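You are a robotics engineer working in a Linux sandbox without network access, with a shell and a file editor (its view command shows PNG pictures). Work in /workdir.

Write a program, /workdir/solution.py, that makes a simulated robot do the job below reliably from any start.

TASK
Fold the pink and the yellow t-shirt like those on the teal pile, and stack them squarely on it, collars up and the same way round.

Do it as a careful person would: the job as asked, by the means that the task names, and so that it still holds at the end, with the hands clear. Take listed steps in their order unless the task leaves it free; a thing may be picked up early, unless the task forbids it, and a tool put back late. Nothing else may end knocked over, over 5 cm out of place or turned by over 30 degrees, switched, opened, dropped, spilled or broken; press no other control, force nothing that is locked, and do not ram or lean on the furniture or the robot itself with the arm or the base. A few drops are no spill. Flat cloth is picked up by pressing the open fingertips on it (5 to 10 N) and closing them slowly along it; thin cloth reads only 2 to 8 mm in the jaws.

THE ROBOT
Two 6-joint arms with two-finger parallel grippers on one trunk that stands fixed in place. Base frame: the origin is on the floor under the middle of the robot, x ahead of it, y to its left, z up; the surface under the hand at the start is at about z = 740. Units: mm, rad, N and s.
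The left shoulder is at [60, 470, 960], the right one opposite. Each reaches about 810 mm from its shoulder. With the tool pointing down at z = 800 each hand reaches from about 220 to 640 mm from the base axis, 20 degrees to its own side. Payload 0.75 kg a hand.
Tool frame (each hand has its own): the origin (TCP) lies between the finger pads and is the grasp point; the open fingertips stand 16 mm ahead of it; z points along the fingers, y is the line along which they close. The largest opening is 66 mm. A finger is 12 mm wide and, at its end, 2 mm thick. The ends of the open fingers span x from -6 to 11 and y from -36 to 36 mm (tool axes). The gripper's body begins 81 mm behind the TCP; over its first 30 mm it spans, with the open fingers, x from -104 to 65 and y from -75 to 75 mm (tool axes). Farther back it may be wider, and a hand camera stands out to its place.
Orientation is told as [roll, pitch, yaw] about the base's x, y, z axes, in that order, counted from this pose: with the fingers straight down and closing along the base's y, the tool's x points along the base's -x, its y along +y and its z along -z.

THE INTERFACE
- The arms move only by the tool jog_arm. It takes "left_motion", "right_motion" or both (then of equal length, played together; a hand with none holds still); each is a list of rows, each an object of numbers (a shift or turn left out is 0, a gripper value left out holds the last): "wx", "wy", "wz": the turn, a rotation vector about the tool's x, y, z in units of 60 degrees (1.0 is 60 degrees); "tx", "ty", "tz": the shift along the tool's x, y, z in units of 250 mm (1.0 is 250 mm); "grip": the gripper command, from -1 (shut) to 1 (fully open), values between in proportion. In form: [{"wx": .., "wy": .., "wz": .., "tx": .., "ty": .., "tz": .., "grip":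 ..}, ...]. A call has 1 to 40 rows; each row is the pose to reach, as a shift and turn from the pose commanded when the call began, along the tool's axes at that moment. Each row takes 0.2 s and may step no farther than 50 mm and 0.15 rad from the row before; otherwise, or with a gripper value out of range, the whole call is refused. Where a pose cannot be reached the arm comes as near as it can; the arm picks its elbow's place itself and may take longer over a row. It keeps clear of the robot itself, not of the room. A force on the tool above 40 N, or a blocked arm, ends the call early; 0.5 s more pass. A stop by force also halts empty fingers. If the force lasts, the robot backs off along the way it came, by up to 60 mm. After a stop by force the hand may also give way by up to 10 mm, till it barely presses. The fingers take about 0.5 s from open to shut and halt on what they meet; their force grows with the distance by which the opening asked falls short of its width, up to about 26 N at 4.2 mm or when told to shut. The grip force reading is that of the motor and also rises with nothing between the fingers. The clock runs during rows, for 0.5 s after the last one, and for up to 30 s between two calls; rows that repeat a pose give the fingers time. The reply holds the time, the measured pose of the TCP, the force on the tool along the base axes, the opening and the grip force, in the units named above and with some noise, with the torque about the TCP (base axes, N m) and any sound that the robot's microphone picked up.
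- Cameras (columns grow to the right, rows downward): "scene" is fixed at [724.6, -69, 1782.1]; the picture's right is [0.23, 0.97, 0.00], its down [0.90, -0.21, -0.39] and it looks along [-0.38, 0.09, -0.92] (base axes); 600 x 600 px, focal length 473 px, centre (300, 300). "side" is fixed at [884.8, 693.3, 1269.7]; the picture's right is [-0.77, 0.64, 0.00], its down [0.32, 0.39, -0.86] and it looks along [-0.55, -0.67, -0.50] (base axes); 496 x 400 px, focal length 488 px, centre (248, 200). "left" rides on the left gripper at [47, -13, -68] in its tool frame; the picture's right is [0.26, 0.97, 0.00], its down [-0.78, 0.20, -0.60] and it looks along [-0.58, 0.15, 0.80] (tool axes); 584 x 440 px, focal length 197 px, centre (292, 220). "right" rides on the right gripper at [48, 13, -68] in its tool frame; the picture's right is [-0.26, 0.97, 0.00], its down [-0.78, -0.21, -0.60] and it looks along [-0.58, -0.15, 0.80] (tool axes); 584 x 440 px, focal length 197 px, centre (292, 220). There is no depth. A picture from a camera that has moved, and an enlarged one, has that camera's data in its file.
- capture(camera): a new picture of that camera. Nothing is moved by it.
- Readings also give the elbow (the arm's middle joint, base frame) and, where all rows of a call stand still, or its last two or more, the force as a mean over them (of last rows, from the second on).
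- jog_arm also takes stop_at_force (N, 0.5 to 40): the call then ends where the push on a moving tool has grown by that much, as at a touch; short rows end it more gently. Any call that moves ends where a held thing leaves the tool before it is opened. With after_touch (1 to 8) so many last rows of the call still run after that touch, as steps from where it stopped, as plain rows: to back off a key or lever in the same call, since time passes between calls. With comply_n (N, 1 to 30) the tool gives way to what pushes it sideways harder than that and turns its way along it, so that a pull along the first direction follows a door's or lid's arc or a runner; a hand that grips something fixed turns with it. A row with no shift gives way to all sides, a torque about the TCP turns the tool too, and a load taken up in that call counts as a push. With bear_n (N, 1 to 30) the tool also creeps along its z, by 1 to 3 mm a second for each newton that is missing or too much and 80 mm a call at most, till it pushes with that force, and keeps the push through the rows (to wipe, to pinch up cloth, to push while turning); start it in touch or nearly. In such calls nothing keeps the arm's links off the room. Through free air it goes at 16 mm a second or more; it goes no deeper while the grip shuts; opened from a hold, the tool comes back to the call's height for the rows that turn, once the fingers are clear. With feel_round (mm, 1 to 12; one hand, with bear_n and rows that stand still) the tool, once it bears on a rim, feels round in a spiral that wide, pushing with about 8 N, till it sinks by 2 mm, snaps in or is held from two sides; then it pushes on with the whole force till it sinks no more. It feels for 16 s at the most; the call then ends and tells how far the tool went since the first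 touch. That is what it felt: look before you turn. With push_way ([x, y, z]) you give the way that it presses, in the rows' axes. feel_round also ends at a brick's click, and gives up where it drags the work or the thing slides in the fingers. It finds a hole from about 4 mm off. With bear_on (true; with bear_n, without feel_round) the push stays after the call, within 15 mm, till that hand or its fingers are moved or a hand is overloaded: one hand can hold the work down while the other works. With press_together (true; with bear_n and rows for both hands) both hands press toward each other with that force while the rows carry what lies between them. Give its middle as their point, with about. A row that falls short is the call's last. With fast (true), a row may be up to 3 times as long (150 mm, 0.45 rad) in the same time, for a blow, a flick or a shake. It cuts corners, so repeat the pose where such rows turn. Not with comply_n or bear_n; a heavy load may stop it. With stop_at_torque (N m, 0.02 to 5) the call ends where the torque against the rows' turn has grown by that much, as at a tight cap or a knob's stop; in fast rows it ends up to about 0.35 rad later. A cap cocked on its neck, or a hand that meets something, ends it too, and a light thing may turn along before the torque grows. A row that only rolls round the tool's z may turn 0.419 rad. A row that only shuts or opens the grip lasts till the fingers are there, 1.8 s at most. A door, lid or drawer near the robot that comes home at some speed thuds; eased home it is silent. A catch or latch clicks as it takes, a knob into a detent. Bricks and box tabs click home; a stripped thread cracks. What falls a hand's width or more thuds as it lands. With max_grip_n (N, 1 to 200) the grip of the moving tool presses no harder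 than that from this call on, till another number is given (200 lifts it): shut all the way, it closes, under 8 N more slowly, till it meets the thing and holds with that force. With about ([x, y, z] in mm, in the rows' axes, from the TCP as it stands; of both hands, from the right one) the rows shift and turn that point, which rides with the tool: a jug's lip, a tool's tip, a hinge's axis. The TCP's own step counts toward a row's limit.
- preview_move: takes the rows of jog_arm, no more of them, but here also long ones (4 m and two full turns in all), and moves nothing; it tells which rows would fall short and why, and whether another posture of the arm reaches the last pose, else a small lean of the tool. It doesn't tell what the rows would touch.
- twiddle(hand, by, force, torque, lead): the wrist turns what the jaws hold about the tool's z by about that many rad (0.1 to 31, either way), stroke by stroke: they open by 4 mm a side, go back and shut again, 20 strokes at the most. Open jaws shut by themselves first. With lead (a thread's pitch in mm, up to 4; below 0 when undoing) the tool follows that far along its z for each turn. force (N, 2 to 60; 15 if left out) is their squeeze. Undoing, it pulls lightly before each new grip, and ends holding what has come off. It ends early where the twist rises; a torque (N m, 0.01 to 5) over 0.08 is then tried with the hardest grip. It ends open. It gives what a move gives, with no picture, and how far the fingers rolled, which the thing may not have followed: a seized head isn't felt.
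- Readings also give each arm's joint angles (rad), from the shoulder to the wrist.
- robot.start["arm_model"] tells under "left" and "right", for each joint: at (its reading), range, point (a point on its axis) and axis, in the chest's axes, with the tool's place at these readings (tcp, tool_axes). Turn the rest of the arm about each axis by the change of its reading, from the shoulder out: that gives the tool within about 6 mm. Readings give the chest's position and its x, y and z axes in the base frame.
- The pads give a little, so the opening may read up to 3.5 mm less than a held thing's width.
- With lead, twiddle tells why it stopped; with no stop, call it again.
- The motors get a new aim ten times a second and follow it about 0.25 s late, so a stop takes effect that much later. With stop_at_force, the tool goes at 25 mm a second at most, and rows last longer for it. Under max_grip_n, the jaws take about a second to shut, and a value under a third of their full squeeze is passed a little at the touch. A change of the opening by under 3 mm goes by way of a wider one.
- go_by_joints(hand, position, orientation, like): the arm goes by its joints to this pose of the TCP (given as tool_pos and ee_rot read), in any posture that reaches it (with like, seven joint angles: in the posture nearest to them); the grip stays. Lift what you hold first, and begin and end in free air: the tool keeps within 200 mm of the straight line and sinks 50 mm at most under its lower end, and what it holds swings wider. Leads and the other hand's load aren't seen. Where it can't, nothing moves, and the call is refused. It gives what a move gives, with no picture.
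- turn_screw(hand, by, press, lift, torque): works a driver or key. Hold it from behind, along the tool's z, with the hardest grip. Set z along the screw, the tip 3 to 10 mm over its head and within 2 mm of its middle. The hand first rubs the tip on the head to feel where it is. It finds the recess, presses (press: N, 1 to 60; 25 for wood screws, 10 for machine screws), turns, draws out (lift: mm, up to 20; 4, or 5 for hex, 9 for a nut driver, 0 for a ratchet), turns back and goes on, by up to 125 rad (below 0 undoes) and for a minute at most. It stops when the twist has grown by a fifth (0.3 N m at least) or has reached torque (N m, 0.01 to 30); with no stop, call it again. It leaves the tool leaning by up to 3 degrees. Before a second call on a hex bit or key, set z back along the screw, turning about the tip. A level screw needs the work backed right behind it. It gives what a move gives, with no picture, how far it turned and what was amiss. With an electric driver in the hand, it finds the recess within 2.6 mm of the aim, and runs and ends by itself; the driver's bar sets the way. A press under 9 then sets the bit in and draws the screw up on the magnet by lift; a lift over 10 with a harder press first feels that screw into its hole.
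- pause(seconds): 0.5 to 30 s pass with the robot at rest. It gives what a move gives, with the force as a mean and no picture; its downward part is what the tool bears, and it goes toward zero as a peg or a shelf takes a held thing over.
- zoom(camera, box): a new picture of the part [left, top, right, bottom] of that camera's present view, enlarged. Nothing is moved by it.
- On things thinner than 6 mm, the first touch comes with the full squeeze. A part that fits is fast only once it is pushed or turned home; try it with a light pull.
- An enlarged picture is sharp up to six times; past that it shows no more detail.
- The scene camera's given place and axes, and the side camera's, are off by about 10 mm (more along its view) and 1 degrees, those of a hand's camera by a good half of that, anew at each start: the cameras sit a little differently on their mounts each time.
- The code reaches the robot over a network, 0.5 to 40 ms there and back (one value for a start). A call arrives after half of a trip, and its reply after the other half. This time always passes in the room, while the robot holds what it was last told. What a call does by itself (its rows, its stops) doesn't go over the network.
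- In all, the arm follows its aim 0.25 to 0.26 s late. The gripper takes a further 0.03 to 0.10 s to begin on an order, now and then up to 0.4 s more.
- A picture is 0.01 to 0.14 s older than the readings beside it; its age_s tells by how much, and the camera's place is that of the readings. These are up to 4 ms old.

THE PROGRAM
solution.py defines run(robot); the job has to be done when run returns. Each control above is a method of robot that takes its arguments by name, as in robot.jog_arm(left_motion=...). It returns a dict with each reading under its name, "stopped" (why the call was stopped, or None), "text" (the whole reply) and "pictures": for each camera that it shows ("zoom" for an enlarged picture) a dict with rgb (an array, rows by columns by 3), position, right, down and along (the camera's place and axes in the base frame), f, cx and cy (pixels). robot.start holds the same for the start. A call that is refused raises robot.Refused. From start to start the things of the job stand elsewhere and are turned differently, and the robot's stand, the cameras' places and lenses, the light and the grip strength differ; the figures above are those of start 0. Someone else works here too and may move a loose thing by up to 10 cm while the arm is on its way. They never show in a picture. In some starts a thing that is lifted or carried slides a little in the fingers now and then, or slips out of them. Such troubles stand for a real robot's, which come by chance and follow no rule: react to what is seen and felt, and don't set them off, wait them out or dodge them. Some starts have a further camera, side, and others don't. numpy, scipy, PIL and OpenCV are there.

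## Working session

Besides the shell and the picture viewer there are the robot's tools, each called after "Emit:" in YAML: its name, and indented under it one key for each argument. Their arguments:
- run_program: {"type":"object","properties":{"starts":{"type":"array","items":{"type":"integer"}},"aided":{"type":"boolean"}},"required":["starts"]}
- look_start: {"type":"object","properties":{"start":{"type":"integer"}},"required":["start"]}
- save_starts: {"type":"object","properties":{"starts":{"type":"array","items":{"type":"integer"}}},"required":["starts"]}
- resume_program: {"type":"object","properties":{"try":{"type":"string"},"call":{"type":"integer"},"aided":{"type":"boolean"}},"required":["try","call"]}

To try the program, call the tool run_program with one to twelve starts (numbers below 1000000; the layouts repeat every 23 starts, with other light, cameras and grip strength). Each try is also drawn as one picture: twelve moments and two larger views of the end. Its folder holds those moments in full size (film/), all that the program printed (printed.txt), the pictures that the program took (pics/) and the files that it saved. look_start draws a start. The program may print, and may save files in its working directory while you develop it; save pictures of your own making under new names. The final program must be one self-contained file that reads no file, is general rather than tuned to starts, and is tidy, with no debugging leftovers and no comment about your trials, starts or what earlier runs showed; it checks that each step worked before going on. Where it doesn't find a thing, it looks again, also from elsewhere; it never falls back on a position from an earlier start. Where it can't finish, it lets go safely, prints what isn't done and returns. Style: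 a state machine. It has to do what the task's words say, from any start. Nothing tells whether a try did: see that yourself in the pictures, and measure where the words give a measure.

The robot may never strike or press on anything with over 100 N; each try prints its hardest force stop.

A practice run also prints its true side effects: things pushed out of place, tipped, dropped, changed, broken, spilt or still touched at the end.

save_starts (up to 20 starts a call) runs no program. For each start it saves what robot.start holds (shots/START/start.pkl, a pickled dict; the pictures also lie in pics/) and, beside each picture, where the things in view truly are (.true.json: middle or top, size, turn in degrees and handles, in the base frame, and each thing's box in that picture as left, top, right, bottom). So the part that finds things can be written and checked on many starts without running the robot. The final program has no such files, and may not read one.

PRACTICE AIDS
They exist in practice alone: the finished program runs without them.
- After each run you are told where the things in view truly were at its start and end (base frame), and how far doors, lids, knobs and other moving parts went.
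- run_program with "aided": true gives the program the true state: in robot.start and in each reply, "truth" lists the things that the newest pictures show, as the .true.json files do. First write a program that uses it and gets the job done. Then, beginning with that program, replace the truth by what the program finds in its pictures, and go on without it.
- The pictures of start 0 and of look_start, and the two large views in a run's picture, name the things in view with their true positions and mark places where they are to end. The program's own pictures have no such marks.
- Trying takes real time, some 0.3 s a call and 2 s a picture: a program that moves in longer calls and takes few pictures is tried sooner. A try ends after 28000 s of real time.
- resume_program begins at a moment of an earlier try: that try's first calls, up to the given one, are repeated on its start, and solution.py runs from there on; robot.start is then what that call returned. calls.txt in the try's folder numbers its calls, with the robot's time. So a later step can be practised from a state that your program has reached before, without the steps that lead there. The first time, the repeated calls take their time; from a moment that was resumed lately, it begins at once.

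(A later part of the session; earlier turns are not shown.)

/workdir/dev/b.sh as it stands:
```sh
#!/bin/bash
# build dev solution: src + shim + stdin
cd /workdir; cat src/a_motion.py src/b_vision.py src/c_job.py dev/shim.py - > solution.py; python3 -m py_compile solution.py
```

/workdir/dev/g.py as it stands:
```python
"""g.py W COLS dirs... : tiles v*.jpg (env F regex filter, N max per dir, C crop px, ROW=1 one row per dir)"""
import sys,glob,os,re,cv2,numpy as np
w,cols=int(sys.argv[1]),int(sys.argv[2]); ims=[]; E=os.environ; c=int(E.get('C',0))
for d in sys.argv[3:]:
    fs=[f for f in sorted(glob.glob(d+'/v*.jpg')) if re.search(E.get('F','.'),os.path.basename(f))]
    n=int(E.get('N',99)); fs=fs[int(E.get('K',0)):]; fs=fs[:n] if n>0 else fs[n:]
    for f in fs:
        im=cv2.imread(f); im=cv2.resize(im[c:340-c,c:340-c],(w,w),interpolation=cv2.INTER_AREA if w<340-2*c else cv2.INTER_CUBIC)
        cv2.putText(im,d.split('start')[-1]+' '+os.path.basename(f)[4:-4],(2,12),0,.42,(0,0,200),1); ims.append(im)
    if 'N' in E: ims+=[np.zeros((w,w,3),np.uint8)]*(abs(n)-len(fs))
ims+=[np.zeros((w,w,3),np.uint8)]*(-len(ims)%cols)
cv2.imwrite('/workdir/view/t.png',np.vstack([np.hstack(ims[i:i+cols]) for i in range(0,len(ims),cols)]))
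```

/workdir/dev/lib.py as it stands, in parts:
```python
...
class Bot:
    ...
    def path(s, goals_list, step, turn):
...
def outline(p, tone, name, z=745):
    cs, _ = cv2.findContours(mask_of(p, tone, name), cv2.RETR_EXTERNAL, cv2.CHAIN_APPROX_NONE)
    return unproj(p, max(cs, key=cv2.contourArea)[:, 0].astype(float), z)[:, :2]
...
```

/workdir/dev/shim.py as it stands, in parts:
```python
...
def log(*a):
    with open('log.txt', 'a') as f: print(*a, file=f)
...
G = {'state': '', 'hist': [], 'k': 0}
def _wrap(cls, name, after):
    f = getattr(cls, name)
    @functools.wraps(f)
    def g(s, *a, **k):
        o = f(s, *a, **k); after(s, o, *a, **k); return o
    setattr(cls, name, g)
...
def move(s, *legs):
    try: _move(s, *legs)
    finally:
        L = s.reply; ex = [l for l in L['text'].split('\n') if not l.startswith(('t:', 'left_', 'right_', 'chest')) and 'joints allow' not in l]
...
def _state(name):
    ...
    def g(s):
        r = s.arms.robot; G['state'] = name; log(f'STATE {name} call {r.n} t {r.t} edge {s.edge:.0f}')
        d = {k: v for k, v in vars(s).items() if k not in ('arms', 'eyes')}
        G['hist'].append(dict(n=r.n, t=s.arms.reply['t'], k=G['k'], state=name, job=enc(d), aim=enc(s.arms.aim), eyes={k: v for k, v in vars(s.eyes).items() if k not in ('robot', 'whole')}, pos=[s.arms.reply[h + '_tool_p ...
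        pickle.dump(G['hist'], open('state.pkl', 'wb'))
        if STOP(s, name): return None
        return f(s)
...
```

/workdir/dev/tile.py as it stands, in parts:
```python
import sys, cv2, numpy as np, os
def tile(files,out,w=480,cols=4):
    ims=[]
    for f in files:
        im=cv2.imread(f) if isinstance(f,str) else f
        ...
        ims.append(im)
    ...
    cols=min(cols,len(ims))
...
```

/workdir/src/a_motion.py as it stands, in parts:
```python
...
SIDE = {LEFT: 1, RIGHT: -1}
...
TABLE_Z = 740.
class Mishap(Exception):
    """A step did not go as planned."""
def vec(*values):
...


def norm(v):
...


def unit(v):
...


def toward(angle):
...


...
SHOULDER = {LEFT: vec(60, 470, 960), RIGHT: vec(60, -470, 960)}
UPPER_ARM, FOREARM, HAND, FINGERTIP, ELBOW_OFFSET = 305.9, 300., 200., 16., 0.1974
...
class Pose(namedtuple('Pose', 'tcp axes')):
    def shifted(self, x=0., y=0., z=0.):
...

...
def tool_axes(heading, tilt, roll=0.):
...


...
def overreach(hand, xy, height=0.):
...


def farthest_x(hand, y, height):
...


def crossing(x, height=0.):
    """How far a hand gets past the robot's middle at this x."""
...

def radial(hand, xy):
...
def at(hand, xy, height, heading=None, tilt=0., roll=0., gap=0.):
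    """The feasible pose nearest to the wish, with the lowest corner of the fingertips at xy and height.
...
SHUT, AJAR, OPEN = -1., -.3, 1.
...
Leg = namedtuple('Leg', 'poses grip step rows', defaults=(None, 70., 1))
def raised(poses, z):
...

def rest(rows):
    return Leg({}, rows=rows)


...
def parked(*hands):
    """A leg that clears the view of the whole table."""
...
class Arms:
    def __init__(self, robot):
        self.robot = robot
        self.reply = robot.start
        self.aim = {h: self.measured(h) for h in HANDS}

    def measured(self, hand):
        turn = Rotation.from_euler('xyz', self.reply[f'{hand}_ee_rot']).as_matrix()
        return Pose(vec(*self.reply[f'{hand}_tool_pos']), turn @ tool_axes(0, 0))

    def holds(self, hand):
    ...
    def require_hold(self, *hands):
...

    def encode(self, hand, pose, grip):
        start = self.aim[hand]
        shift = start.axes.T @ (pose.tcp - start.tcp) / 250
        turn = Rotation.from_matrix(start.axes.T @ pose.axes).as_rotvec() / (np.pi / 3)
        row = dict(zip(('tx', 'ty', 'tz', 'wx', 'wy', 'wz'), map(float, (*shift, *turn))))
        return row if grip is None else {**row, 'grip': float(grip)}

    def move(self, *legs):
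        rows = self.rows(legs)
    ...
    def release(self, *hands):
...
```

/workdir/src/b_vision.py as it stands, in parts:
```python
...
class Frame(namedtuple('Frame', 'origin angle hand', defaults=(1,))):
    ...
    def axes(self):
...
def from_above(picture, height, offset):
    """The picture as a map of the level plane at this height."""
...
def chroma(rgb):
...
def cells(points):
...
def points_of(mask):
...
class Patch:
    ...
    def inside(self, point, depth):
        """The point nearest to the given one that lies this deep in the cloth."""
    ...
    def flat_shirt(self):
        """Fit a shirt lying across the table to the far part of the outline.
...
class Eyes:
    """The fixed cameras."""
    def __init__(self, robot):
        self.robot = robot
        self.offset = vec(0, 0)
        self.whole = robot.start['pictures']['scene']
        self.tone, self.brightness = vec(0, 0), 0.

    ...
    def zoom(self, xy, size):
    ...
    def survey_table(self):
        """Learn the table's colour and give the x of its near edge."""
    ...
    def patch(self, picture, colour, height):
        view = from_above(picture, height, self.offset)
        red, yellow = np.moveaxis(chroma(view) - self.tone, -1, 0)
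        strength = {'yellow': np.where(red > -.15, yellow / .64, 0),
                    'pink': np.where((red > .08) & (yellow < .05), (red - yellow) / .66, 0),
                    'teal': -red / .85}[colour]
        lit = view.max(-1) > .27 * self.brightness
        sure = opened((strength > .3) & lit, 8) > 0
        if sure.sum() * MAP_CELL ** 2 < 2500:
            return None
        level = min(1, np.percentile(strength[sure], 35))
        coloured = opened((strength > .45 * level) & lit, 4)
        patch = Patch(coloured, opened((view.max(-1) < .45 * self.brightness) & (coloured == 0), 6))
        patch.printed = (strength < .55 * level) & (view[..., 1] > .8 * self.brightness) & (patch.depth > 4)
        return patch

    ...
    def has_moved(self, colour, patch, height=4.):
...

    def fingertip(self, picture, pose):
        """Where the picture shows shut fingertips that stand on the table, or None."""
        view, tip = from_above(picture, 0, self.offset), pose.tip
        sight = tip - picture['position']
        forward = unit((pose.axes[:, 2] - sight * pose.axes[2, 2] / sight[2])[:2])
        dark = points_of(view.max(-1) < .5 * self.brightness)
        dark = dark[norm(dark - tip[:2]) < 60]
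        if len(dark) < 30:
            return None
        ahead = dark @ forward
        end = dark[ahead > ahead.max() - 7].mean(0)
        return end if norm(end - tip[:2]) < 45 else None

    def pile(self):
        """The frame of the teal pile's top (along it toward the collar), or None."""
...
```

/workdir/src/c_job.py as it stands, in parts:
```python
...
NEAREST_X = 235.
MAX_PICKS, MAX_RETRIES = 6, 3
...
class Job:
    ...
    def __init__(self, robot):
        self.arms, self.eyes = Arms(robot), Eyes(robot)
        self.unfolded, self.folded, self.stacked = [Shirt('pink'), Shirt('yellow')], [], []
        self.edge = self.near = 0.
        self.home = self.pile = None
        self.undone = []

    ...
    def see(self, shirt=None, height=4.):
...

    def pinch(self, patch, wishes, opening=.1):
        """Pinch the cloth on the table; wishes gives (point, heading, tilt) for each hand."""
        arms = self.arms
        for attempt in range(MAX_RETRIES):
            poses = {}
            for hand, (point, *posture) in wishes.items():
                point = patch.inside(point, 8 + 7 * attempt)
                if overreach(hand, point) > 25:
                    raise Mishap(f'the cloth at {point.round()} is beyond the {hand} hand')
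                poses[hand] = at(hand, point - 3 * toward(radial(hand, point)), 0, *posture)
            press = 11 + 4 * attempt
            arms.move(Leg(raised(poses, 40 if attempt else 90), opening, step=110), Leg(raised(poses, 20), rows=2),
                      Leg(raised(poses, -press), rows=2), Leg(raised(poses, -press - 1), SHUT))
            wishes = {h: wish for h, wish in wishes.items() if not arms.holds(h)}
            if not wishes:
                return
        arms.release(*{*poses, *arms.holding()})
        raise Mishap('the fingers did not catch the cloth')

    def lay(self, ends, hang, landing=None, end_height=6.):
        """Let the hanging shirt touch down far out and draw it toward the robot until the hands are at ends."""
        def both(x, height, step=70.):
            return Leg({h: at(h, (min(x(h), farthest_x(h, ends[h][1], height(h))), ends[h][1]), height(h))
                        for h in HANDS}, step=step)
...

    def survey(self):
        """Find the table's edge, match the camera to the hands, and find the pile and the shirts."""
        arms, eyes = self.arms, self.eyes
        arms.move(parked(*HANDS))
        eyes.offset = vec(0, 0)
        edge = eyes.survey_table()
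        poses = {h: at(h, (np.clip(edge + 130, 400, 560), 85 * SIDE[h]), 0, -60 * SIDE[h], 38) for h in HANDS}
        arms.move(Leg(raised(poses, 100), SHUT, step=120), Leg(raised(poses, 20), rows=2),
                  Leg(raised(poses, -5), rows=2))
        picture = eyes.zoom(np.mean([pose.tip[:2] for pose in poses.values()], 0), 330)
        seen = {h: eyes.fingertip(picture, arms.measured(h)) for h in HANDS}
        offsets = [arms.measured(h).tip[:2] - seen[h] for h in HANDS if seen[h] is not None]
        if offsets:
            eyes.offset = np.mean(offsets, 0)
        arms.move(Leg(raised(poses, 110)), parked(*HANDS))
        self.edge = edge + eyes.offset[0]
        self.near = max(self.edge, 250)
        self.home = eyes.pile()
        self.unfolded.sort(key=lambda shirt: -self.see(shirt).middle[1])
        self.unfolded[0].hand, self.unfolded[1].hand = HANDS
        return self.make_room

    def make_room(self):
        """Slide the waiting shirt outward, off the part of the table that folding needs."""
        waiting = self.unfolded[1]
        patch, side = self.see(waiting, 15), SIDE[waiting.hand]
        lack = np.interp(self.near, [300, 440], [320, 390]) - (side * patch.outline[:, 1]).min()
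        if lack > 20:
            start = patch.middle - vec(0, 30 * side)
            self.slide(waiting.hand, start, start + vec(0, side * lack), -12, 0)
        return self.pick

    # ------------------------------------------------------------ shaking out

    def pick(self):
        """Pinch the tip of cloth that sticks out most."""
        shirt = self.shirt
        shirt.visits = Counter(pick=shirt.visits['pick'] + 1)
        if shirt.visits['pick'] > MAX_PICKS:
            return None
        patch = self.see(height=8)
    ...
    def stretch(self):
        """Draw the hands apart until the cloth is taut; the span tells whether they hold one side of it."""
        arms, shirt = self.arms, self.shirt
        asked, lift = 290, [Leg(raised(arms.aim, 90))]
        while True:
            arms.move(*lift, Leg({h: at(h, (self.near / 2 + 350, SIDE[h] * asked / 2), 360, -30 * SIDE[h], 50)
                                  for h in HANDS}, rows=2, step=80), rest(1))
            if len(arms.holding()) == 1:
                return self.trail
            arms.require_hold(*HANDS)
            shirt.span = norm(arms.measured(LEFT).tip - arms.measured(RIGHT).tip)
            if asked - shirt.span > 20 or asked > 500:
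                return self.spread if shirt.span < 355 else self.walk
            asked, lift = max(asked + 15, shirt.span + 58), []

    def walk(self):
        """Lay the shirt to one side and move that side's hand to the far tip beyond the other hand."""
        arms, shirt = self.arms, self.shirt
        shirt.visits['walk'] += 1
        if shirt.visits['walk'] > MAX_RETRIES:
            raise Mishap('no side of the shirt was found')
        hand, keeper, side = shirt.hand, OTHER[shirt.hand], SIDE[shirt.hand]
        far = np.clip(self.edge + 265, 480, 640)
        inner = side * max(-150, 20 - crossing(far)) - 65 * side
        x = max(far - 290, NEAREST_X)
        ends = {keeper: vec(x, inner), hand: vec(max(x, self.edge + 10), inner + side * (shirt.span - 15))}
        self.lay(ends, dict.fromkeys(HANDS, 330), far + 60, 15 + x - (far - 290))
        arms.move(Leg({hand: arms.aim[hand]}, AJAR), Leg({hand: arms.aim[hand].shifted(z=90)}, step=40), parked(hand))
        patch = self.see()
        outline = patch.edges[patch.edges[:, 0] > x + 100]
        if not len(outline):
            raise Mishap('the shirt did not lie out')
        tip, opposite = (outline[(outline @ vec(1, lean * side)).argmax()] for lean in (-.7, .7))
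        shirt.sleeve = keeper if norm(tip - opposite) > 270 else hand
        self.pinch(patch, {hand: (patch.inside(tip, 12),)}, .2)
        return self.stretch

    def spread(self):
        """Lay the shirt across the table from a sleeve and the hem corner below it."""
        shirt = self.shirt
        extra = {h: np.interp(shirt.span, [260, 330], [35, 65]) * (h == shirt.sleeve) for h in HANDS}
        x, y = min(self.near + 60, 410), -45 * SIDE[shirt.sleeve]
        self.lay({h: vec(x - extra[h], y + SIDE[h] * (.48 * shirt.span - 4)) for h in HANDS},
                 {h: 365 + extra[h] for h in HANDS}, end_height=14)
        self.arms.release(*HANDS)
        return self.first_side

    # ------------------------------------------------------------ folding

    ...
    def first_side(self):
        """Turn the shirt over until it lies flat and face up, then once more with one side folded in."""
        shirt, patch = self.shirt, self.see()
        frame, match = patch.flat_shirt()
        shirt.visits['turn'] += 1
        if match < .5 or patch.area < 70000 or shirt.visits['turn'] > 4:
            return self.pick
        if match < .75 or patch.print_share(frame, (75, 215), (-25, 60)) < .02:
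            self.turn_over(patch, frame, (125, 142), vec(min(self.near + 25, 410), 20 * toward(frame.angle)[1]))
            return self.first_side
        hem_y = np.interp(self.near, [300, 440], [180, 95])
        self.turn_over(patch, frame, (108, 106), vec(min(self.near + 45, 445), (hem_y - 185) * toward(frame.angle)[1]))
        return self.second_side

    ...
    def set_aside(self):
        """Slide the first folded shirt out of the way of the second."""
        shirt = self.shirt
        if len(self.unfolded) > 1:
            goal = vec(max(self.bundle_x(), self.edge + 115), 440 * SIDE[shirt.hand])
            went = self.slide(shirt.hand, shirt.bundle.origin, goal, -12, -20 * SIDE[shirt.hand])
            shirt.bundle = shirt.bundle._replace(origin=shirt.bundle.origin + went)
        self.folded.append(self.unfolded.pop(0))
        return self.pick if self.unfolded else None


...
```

View /workdir/view/t.png

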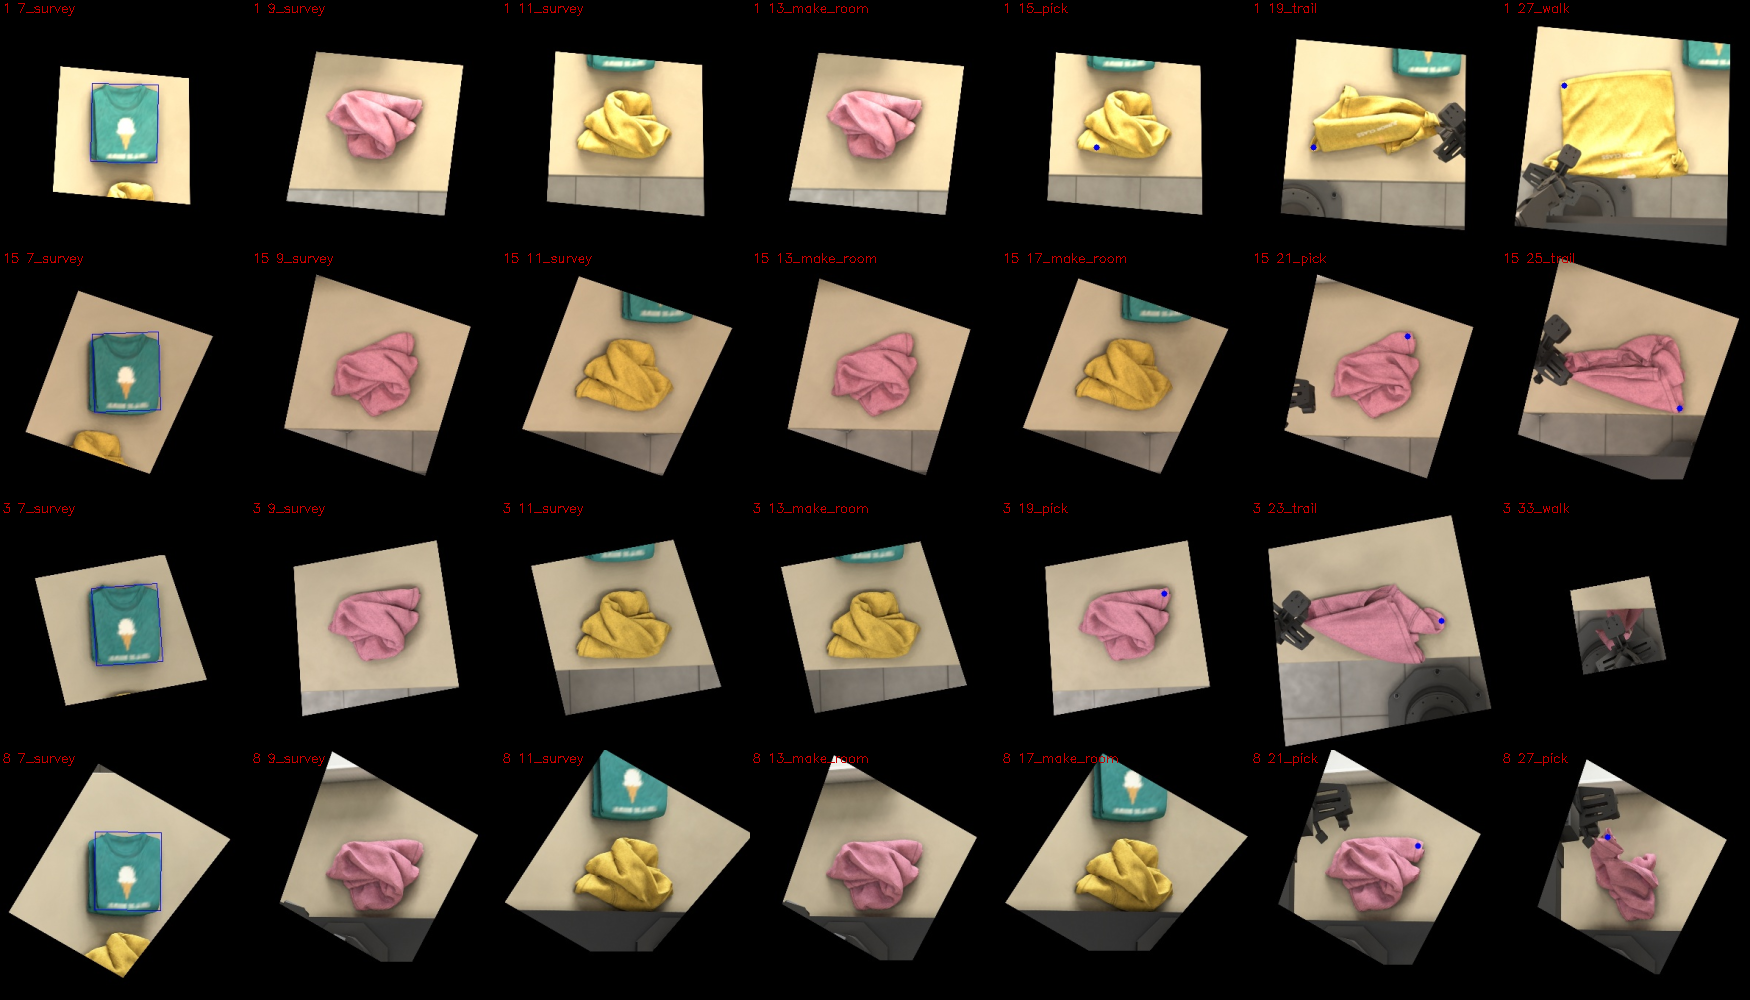

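```bash
cd /workdir; F='walk|first|4._trail' N=5 python3 dev/g.py 230 5 runs/051*t1 runs/051*t15 runs/051*t3; cp view/t.png view/a.png; python3 dev/tile.py 345 2 $(for d in runs/051*; do ls $d/pics/*zoom.png | head -1; done); python3 -c "
import cv2,numpy as np
cv2.imwrite('view/t.png',np.hstack([cv2.imread('view/a.png'),cv2.imread('view/t.png')]))"; grep -B1 -A3 -m2 "STATE make" runs/051*t8/log.txt | cut -c1-150|head -8;  grep -A4 -m1 "STATE pick" runs/051*t8/log.txt | cut -c1-150; grep -A3 "STATE stretch" runs/051*t15/log.txt | cut -c1-130
```

```text
  pile [ 561. -396.] -0.8
STATE make_room call 11 t 7.7 edge 219
  mv#14 t11.3 l:[364. 385.  13.] e[0. 0. 0.] Fz3 w65.9 r:[ 201. -758.  277.] e[0. 0. 0.] Fz-0 w0.3 stopped in row 9 (left hand): the force on the tool
  mv#15 t13.0 l:[323. 481. 236.] e[-6.  1. -9.] Fz-5 w66.1 r:[ 326. -484.  240.] e[-4. -4. -5.] Fz-3 w0.3  (['stops so far: 1, the hardest at 46 N'], 
STATE make_room call 15 t 13.0 edge 219
  mv#18 t15.6 l:[324. 480. 237.] e[0. 0. 0.] Fz1 w66.1 r:[ 315. -370.    9.] e[0. 0. 0.] Fz5 w66.0 stopped in row 7 (right hand): the force on the too
  mv#19 t17.3 l:[327. 480. 243.] e[-3.  0. -2.] Fz-4 w66.1 r:[ 326. -479.  237.] e[-3.  0. -8.] Fz-6 w66.0  (['stops so far: 2, the hardest at 47 N'],
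STATE pick call 19 t 17.3 edge 219
STATE pick call 19 t 17.3 edge 219
  pinch {'left': array([422., 308.])}
  mv#22 t20.1 l:[427. 329.  -1.] e[ 7. 20. 11.] Fz26 w0.0 r:[ 326. -479.  239.] e[-3.  1. -6.] Fz-5 w66.0  (['stops so far: 2, the hardest at 47 N'], 
  mv#23 t22.4 l:[426. 325.  -1.] e[ 6. 14. 15.] Fz33 w0.0 r:[ 326. -479.  239.] e[-3.  1. -6.] Fz-5 w66.0  (['stops so far: 2, the hardest at 47 N'], 
  mv#24 t24.1 l:[413. 318.  -0.] e[0. 0. 0.] Fz1 w26.9 r:[ 327. -479.  239.] e[0. 0. 0.] Fz1 w66.0 stopped in row 6 (left hand): the force on the tool
STATE stretch call 26 t 30.3 edge 273
  mv#27 t32.7 l:[490. 145. 359.] e[-1.  2. -7.] Fz-4 w4.6 r:[ 491. -140.  352.] e[ -0.   3. -14.] Fz3 w2.0  (['stops so far: 2, th
  mv#28 t33.9 l:[492. 164. 357.] e[  1.  -5. -10.] Fz4 w4.6 r:[ 489. -163.  354.] e[ -2.   5. -12.] Fz3 w2.0  (['stops so far: 2, 
  mv#29 t35.0 l:[489. 181. 358.] e[-2. -9. -9.] Fz3 w4.7 r:[ 487. -181.  355.] e[ -4.   9. -11.] Fz3 w2.0  (['stops so far: 2, the
--
STATE stretch call 34 t 46.8 edge 273
  mv#35 t48.9 l:[491. 138. 358.] e[-0. -4. -9.] Fz2 w3.3 r:[ 485. -143.  353.] e[ -6.  -0. -13.] Fz-4 w1.9  (['stops so far: 2, th
  mv#36 t50.1 l:[491. 163. 358.] e[-0. -4. -8.] Fz4 w3.3 r:[ 489. -163.  356.] e[ -2.   4. -11.] Fz4 w1.9  (['stops so far: 2, the
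  mv#37 t51.3 l:[489. 180. 359.] e[-2. -9. -7.] Fz3 w3.4 r:[ 487. -181.  356.] e[ -4.   8. -11.] Fz3 w1.9  (['stops so far: 2, the
--
STATE stretch call 42 t 62.5 edge 273
  mv#43 t64.7 l:[492. 138. 357.] e[  1.  -4. -10.] Fz3 w3.7 r:[ 485. -142.  351.] e[ -6.   1. -15.] Fz-4 w1.7  (['stops so far: 2,
  mv#44 t65.8 l:[492. 162. 358.] e[ 1. -4. -8.] Fz4 w3.7 r:[ 489. -163.  355.] e[ -2.   4. -12.] Fz4 w1.7  (['stops so far: 2, the
  mv#45 t67.0 l:[491. 183. 358.] e[ 0. -6. -8.] Fz3 w3.7 r:[ 488. -183.  356.] e[ -3.   6. -11.] Fz3 w1.8  (['stops so far: 2, the
```

View /workdir/view/t.png

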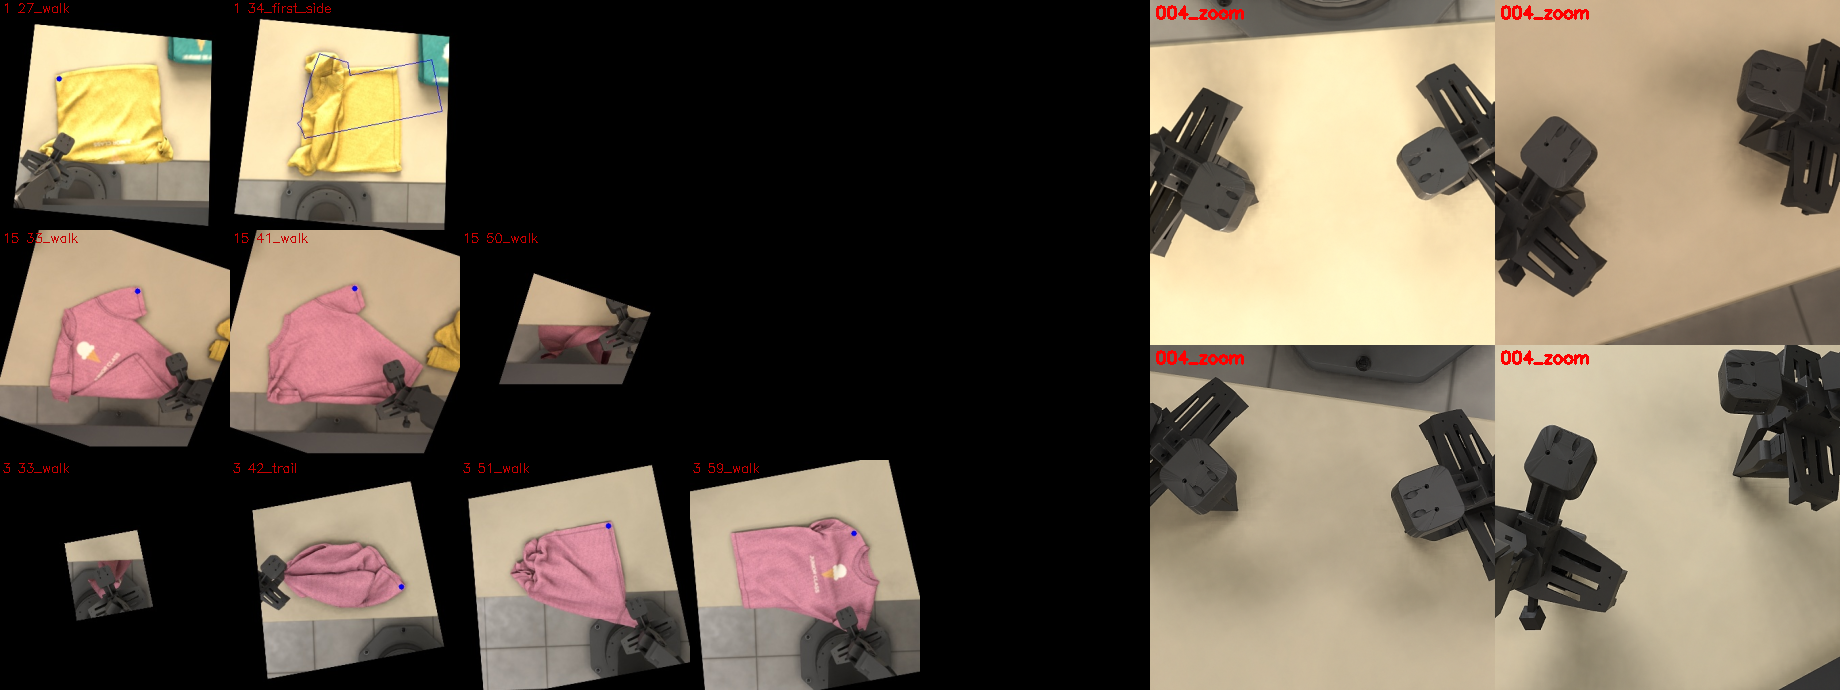

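```bash
cd /workdir; cat > dev/pin.py <<'E'
import sys,re,numpy as np
rows=[]
for d in sys.argv[1:]:
    L=open(d+'/log.txt').read().split('\n'); st=''
    for i,l in enumerate(L):
        if l.startswith('STATE'): st=l.split()[1]
        if l.startswith('  pinch'):
            for h in re.findall(r"'(l|r)\w+':",l):
                for m in L[i+1:i+4]:
                    g=re.search(h+r':\[([^]]*)\] e\[([^]]*)\] F\w?(\S+) w(\S+)',m)
                    if g and float(g[1].split()[2])<14:
                        p=np.array(g[1].split(),float); e=np.array(g[2].split(),float); v=p[:2]-(60,470 if h=='l' else -470); r=np.hypot(*v); v/=r
                        rows.append((round(r),f"{d.split('start')[1]}{h} {st[:5]} z{p[2]:.0f} er{e[:2]@v:.0f} el{e[1]*v[0]-e[0]*v[1]:.0f} F{g[3]} w{g[4]}")); break
print('; '.join(f'{a} {b}' for a,b in sorted(rows)))
E
python3 dev/pin.py runs/051*
cat > dev/off.py <<'E'
import pickle,glob,sys
exec(open('/workdir/src/a_motion.py').read()+open('/workdir/src/b_vision.py').read())
np.set_printoptions(precision=2,suppress=True,linewidth=200)
def load(f):
    d=pickle.load(open(f,'rb')); p=d['picture']; p['rgb']=cv2.imdecode(d['png'],1)
    e=Eyes.__new__(Eyes); e.offset,e.tone,e.brightness,e.whole=d['offset'],d['tone'],d['brightness'],p
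    return e,p,d,e.patch(p,d['colour'],d['height'])
E
python3 - <<'E'
exec(open('/workdir/dev/off.py').read())
e,p,d,P=load(glob.glob('/workdir/runs/051_start1/v*pick.pkl')[0])
print(e.tone,e.brightness,len(P.outline),len(P.edges),P.outline.max(0))
v=from_above(p,8,e.offset)
for y in range(-270,-215,10): c=v[cells(vec(385,y))]; print(y,c,chroma(c)-e.tone)
E
```

```text
376 8l pick z0 er3 el19 F29 w0.0; 377 8l pick z-0 er4 el12 F22 w0.0; 377 8l pick z0 er5 el17 F26 w0.0; 378 8l pick z-0 er5 el13 F28 w0.1; 381 1r pick z3 er12 el-2 F22 w5.2; 393 8l pick z-1 er-1 el21 F26 w0.0; 416 8l pick z0 er4 el19 F25 w0.0; 528 15l pick z2 er8 el-1 F14 w5.7; 577 15l pick z-0 er0 el26 F17 w0.0; 605 1l trail z1 er6 el2 F11 w3.0; 608 15r trail z-0 er4 el-5 F14 w1.9; 680 3l pick z3 er7 el-3 F6 w4.5; 695 3r trail z2 er6 el-1 F3 w0.1; 699 3r trail z2 er5 el-1 F5 w0.0; 704 15l walk z8 er10 el10 F9 w3.4; 706 3l walk z3 er7 el-0 F7 w1.7; 722 15l walk z10 er9 el0 F9 w3.8; 734 1r walk z6 er6 el-2 F4 w2.0; 739 3l pick z7 er3 el-1 F9 w2.1
[0.03 0.21] 247.0 411 411 [ 528. -220.]
-270 [255 254 162] [-0.03  0.23]
-260 [255 255 172] [-0.03  0.18]
-250 [255 255 167] [-0.03  0.21]
-240 [255 249 139] [-0.01  0.36]
-230 [255 249 131] [-0.01  0.42]
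-220 [144 123  93] [0.12 0.06]
```

```bash
cd /workdir; cat > dev/ed.py <<'E'
import re
def sub(f,a,b):
    p='/workdir/src/'+{'a':'a_motion','b':'b_vision','c':'c_job'}[f]+'.py'; s=open(p).read(); assert s.count(a)==1,(s.count(a),a); open(p,'w').write(s.replace(a,b))
def fn(f,name,new):
    """replace a whole def (method or function)"""
    p='/workdir/src/'+{'a':'a_motion','b':'b_vision','c':'c_job'}[f]+'.py'; s=open(p).read()
    m=re.search(r'^( *)def '+name+r'\(.*\n(?:(?:\1 +.*)?\n)*',s,re.M); old=m[0].rstrip('\n')
    open(p,'w').write(s.replace(old,new.strip('\n'),1) if new else s.replace(old+'\n\n','',1))
E
python3 - <<'E'
import sys; sys.path.insert(0,'/workdir/dev')
from ed import *
sub('a',"""        self.aim = {h: self.measured(h) for h in HANDS}
""","""        self.trim = {h: np.eye(3) for h in HANDS}       # from a tool's true axes to those that are read
        self.aim = {h: self.measured(h) for h in HANDS}
""")
sub('a',"turn @ tool_axes(0, 0))\n","""turn @ tool_axes(0, 0) @ self.trim[hand].T)

    def add_trim(self, hand, turn):
        self.trim[hand] = turn @ self.trim[hand]
        self.aim[hand] = Pose(self.aim[hand].tcp, self.aim[hand].axes @ turn.T)
""")
fn('a','encode','''
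    def encode(self, hand, pose, grip):
        back = (self.aim[hand].axes @ self.trim[hand]).T
        shift = back @ (pose.tcp - self.aim[hand].tcp) / 250
        turn = Rotation.from_matrix(back @ pose.axes @ self.trim[hand]).as_rotvec() / (np.pi / 3)
        row = dict(zip(('tx', 'ty', 'tz', 'wx', 'wy', 'wz'), map(float, (*shift, *turn))))
        return row if grip is None else {**row, 'grip': float(grip)}
''')
sub('a',"def rest(rows):",'''def pressed(poses, share=1.):
    """The poses, lowered so far that the soft arms press with about share times 10 N."""
    return {hand: pose.shifted(z=-share * np.interp(norm((pose.tcp - SHOULDER[hand])[:2]), [330, 520, 700], [5, 11, 18]))
            for hand, pose in poses.items()}


def rest(rows):''')
sub('b',"""        lit = view""","""        strength = strength * np.interp(view[..., 1], [240, 252], [1, 2])       # glare washes colours out
        lit = view""")
fn('b','fingertip','''
    def fingertip(self, picture, pose):
        """Where the picture shows the tips of shut fingers, or None."""
        tip = pose.tip
        sight = tip - picture['position']
        forward = unit((pose.axes[:, 2] - sight * pose.axes[2, 2] / sight[2])[:2])
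        dark = points_of(from_above(picture, tip[2] - TABLE_Z, self.offset).max(-1) < .6 * self.brightness)
        dark = dark[norm(dark - tip[:2]) < 45]
        if len(dark) < 30:
            return None
        ahead = dark @ forward
        end = dark[ahead > ahead.max() - 6]
        return end.mean(0) + 3 * forward if norm(np.ptp(end, axis=0)) < 26 else None
''')
fn('c','survey','''
    def survey(self):
        """Find the table's edge and the shirts, and match hands and camera to the table."""
        self.arms.move(parked(*HANDS))
        self.edge = self.eyes.survey_table()
        heaps = sorted(((self.see(shirt).outline[:, 1], shirt) for shirt in self.unfolded), key=lambda h: -h[0].mean())
        self.unfolded = [shirt for _, shirt in heaps]
        self.unfolded[0].hand, self.unfolded[1].hand = HANDS
        free = vec(np.clip(self.edge + 90, 400, 600), np.clip((heaps[0][0].min() + heaps[1][0].max()) / 2, -50, 50))
        self.level_fingers(free)
        self.match_camera(free)
        self.edge = self.eyes.survey_table()
        self.near = max(self.edge, 250)
        self.home = self.eyes.pile()
        return self.make_room

    def level_fingers(self, free):
        """Touch the table with one open finger and then the other, to learn how each hand truly leans."""
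        arms, tilts, slopes = self.arms, (12, 42), {h: {} for h in HANDS}
        for pair in (tilts, tilts[::-1]):
            tilt, heights = dict(zip(HANDS, pair)), []
            for lean in (1, -1):
                poses = {}
                for h in HANDS:
                    pose = at(h, free + vec(0, 85 * SIDE[h]), 6, None, tilt[h])
                    turn = Rotation.from_rotvec(lean * np.radians(10) * np.cross(pose.axes[:, 1], vec(0, 0, 1)))
                    poses[h] = Pose(pose.tcp, turn.as_matrix() @ pose.axes)
                arms.move(Leg(raised(poses, 25 if heights else 110), OPEN, step=120), Leg(raised(poses, 18), rows=2),
                          Leg(pressed(poses, .9), rows=3))
                touch = {h: arms.measured(h) for h in HANDS}
                heights.append({h: (p.tcp + p.axes @ vec(11, -35 * lean, FINGERTIP))[2] for h, p in touch.items()})
            for h in HANDS:
                slopes[h][tilt[h]] = np.clip((heights[0][h] - heights[1][h]) / 70, -.14, .14)
                self.floor[h] += (heights[0][h] + heights[1][h] - 2 * TABLE_Z) / 4
            arms.move(Leg(raised(poses, 60)))
        for h in HANDS:
            about_x, about_z = np.linalg.solve([toward(-t) for t in tilts], [slopes[h][t] for t in tilts])
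            arms.add_trim(h, Rotation.from_rotvec([about_x, 0, about_z]).as_matrix())

    def match_camera(self, free):
        """Shift the camera's map so that it shows the fingertips where the arms read them."""
        arms, eyes = self.arms, self.eyes
        poses = {h: at(h, (free[0] + 60, free[1] + 70 * SIDE[h]), 60, -80 * SIDE[h], 68, 90 * SIDE[h]) for h in HANDS}
        above = {h: at(h, poses[h].tip[:2] + vec(0, 50 * SIDE[h]), 170, -70 * SIDE[h], 30, 45 * SIDE[h]) for h in HANDS}
        arms.move(Leg(above, SHUT), Leg(poses))
        picture = eyes.zoom(free + vec(60, 0), 330)
        seen = {h: eyes.fingertip(picture, arms.measured(h)) for h in HANDS}
        offsets = [arms.measured(h).tip[:2] - seen[h] for h in HANDS if seen[h] is not None]
        eyes.offset = eyes.offset + sum(offsets) / max(len(offsets), 1.5)
        arms.move(Leg(above), parked(*HANDS))
''')
sub('c',"        self.home = self.pile = None\n","        self.floor = dict.fromkeys(HANDS, 0.)       # the height that each hand reads on the table\n        self.home = self.pile = None\n")
fn('c','pinch','''
    def pinch(self, patch, wishes, opening=.1):
        """Pinch the cloth on the table; wishes gives (point, heading, tilt) for each hand."""
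        arms = self.arms
        for attempt in range(MAX_RETRIES):
            poses = {}
            for hand, (point, *posture) in wishes.items():
                point = patch.inside(point, 8 + 8 * attempt)
                if overreach(hand, point) > 25:
                    raise Mishap(f'the cloth at {point.round()} is beyond the {hand} hand')
                poses[hand] = at(hand, point - 5 * toward(radial(hand, point)), 0, *posture).shifted(z=self.floor[hand])
            if not attempt:
                arms.move(Leg(raised(poses, 90), opening, step=110), Leg(raised(poses, 45)))
                if self.eyes.has_moved(self.shirt.colour, patch):
                    raise Mishap('the shirt has been moved')
            low = pressed(poses, 1 + .25 * attempt)
            arms.move(Leg(raised(poses, 25), opening + .15 * attempt, rows=3 if attempt else 1),
                      Leg(low, rows=2), Leg(raised(low, -1), SHUT))
            wishes = {h: wish for h, wish in wishes.items() if not arms.holds(h)}
            if not wishes:
                return
        raise Mishap('the fingers did not catch the cloth')
''')
fn('c','lay','''
    def lay(self, ends, hang, sideways=0., end_height=6.):
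        """Let the hanging shirt touch down far out and draw it toward the robot, and sideways, up to ends."""
        def both(x, height, share, step=70.):
            ys = {h: ends[h][1] - (1 - share) * sideways for h in HANDS}
            return Leg({h: at(h, (min(x(h), farthest_x(h, ys[h], height(h))), ys[h]), height(h)) for h in HANDS},
                       step=step)

        out = min(min(ends[h][0] + hang[h] + 60, farthest_x(h, ends[h][1] - sideways, hang[h] + 45)) for h in HANDS)
        extra = {h: hang[h] - min(hang.values()) for h in HANDS}
        self.arms.move(both(lambda h: out - 80, lambda h: hang[h], 0), both(lambda h: out, lambda h: hang[h] + 45, 0),
                       rest(3), both(lambda h: out - 45, lambda h: hang[h] + 5, 0, 50),
                       both(lambda h: ends[h][0] + 55, lambda h: end_height + 69 + extra[h], .85, 55),
                       Leg({h: at(h, ends[h], end_height, radial(h, ends[h]) / 2) for h in HANDS}, step=40))
        self.arms.require_hold(*HANDS)
''')
fn('c','slide','''
    def slide(self, hand, start, goal, top, heading):
        """Press the open fingertips on a thing this high and draw it along; gives how far the hand went."""
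        def pose(xy):
            return {hand: at(hand, xy, top, heading, 25).shifted(z=self.floor[hand])}

        arms = self.arms
        arms.move(Leg(raised(pose(start), 110), OPEN, step=110), Leg(raised(pose(start), 30), rows=2),
                  Leg(pressed(pose(start), 1.5), rows=3))
        began = arms.measured(hand).tip[:2]
        arms.move(*(Leg(pressed(pose(xy), 1.5), step=30) for xy in np.linspace(start, goal, 4)[1:]))
        goal = goal + np.clip(goal - start - (arms.measured(hand).tip[:2] - began), -45, 45)
        arms.move(Leg(pressed(pose(goal), 1.5), step=30))
        went = arms.measured(hand).tip[:2] - began
        arms.move(Leg(raised(pose(start + went), 20), rows=2), Leg(raised(pose(start + went), 120)), parked(hand))
        return went
''')
sub('c',"start + vec(0, side * lack), -12, 0)","start + vec(0, side * lack), 14, 0)")
sub('c',"goal, -12, -20","goal, 7, -20")
sub('c',"""            if asked - shirt.span > 20 or asked > 500:
                return self.spread if shirt.span < 355 else self.walk
            asked, lift = max(asked + 15, shirt.span + 58), []""","""            if asked - shirt.span > 30 or asked > 520:
                return self.spread if shirt.span < 385 else self.walk
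            asked, lift = shirt.span + 66, []""")
sub('c',"""        far = np.clip(self.edge + 265, 480, 640)
        inner = side * max(-150, 20 - crossing(far)) - 65 * side
        x = max(far - 290, NEAREST_X)
        ends = {keeper: vec(x, inner), hand: vec(max(x, self.edge + 10), inner + side * (shirt.span - 15))}
        self.lay(ends, dict.fromkeys(HANDS, 330), far + 60, 15 + x - (far - 290))
""","""        x = max(self.edge + 40, NEAREST_X)
        inner = np.clip(-40 - crossing(x + 295), -215, 140)
        first = np.clip(crossing(x + 330, 375), -215, inner)
        inner = min(inner + .4 * (inner - first), crossing(x, 15))
        ends = {keeper: vec(x, side * inner), hand: vec(x, side * (inner + shirt.span - 25))}
        self.lay(ends, dict.fromkeys(HANDS, 330), side * (inner - first), 15)
""")
fn('c','spread','''
    def spread(self):
        """Lay the shirt across the table from a sleeve and the hem corner below it."""
        shirt = self.shirt
        extra = {h: np.interp(shirt.span, [290, 360], [10, 60]) * (h == shirt.sleeve) for h in HANDS}
        x, y = max(min(self.near + 70, 430), self.edge + 15), -30 * SIDE[shirt.sleeve]
        self.lay({h: vec(max(x - extra[h], self.edge + 15), y + SIDE[h] * (shirt.span / 2 - 14)) for h in HANDS},
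                 {h: 365 + extra[h] for h in HANDS}, end_height=14)
        self.arms.release(*HANDS)
        return self.first_side
''')
sub('c',"vec(min(self.near + 25, 410), 20","vec(max(min(self.near + 30, 430), self.edge + 15), 20")
sub('c',"vec(min(self.near + 45, 445), (hem","vec(max(min(self.near + 45, 440), self.edge + 20), (hem")
E
cat >> dev/shim.py <<'E'
print = log
_wrap(Arms, 'add_trim', lambda s, o, h, t: log('  trim', h, np.degrees(Rotation.from_matrix(t).as_rotvec())))
_wrap(Job, 'level_fingers', lambda s, o, f: log('  floor', {h: round(v, 1) for h, v in s.floor.items()}))
E
sed -i "s/t {r.t} edge {s.edge:.0f}')/t {r.t}' + (f' span {s.shirt.span:.0f}' if name in ('walk','spread') else f' edge {s.edge:.0f}' if name=='make_room' else ''))/" dev/shim.py
cat > dev/l.sh <<'E'
#!/bin/bash
# compact logs of runs; env X = extra exclude regex, I = include regex
for d in "$@"; do echo -n "${d#runs/}: "; grep -v "mv#" $d/log.txt | grep -vE "${X:-pinch \{}" | grep -E "${I:-.}" | sed -E 's/STATE ([a-z_]+) call ([0-9]+) t ([0-9]+)[.0-9]*/\U\1\E \2\/\3s/; s/np.float64//g; s/ +/ /g; s/\. / /g; s/\.\]/]/g' | cut -c1-${W:-130} | tr '\n' ';'; echo; done
E
chmod +x dev/l.sh
cat > dev/h1.py <<'E'
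def STOP(job,name):
    if name=='make_room' and not G.get('rev') and int(job.edge)%2: job.unfolded.reverse()
    G['rev']=name!='survey'
    return name=='first_side' and job.see().flat_shirt() or job.arms.robot.t>90
E
dev/b.sh < dev/h1.py
```

```text
(no output)
```

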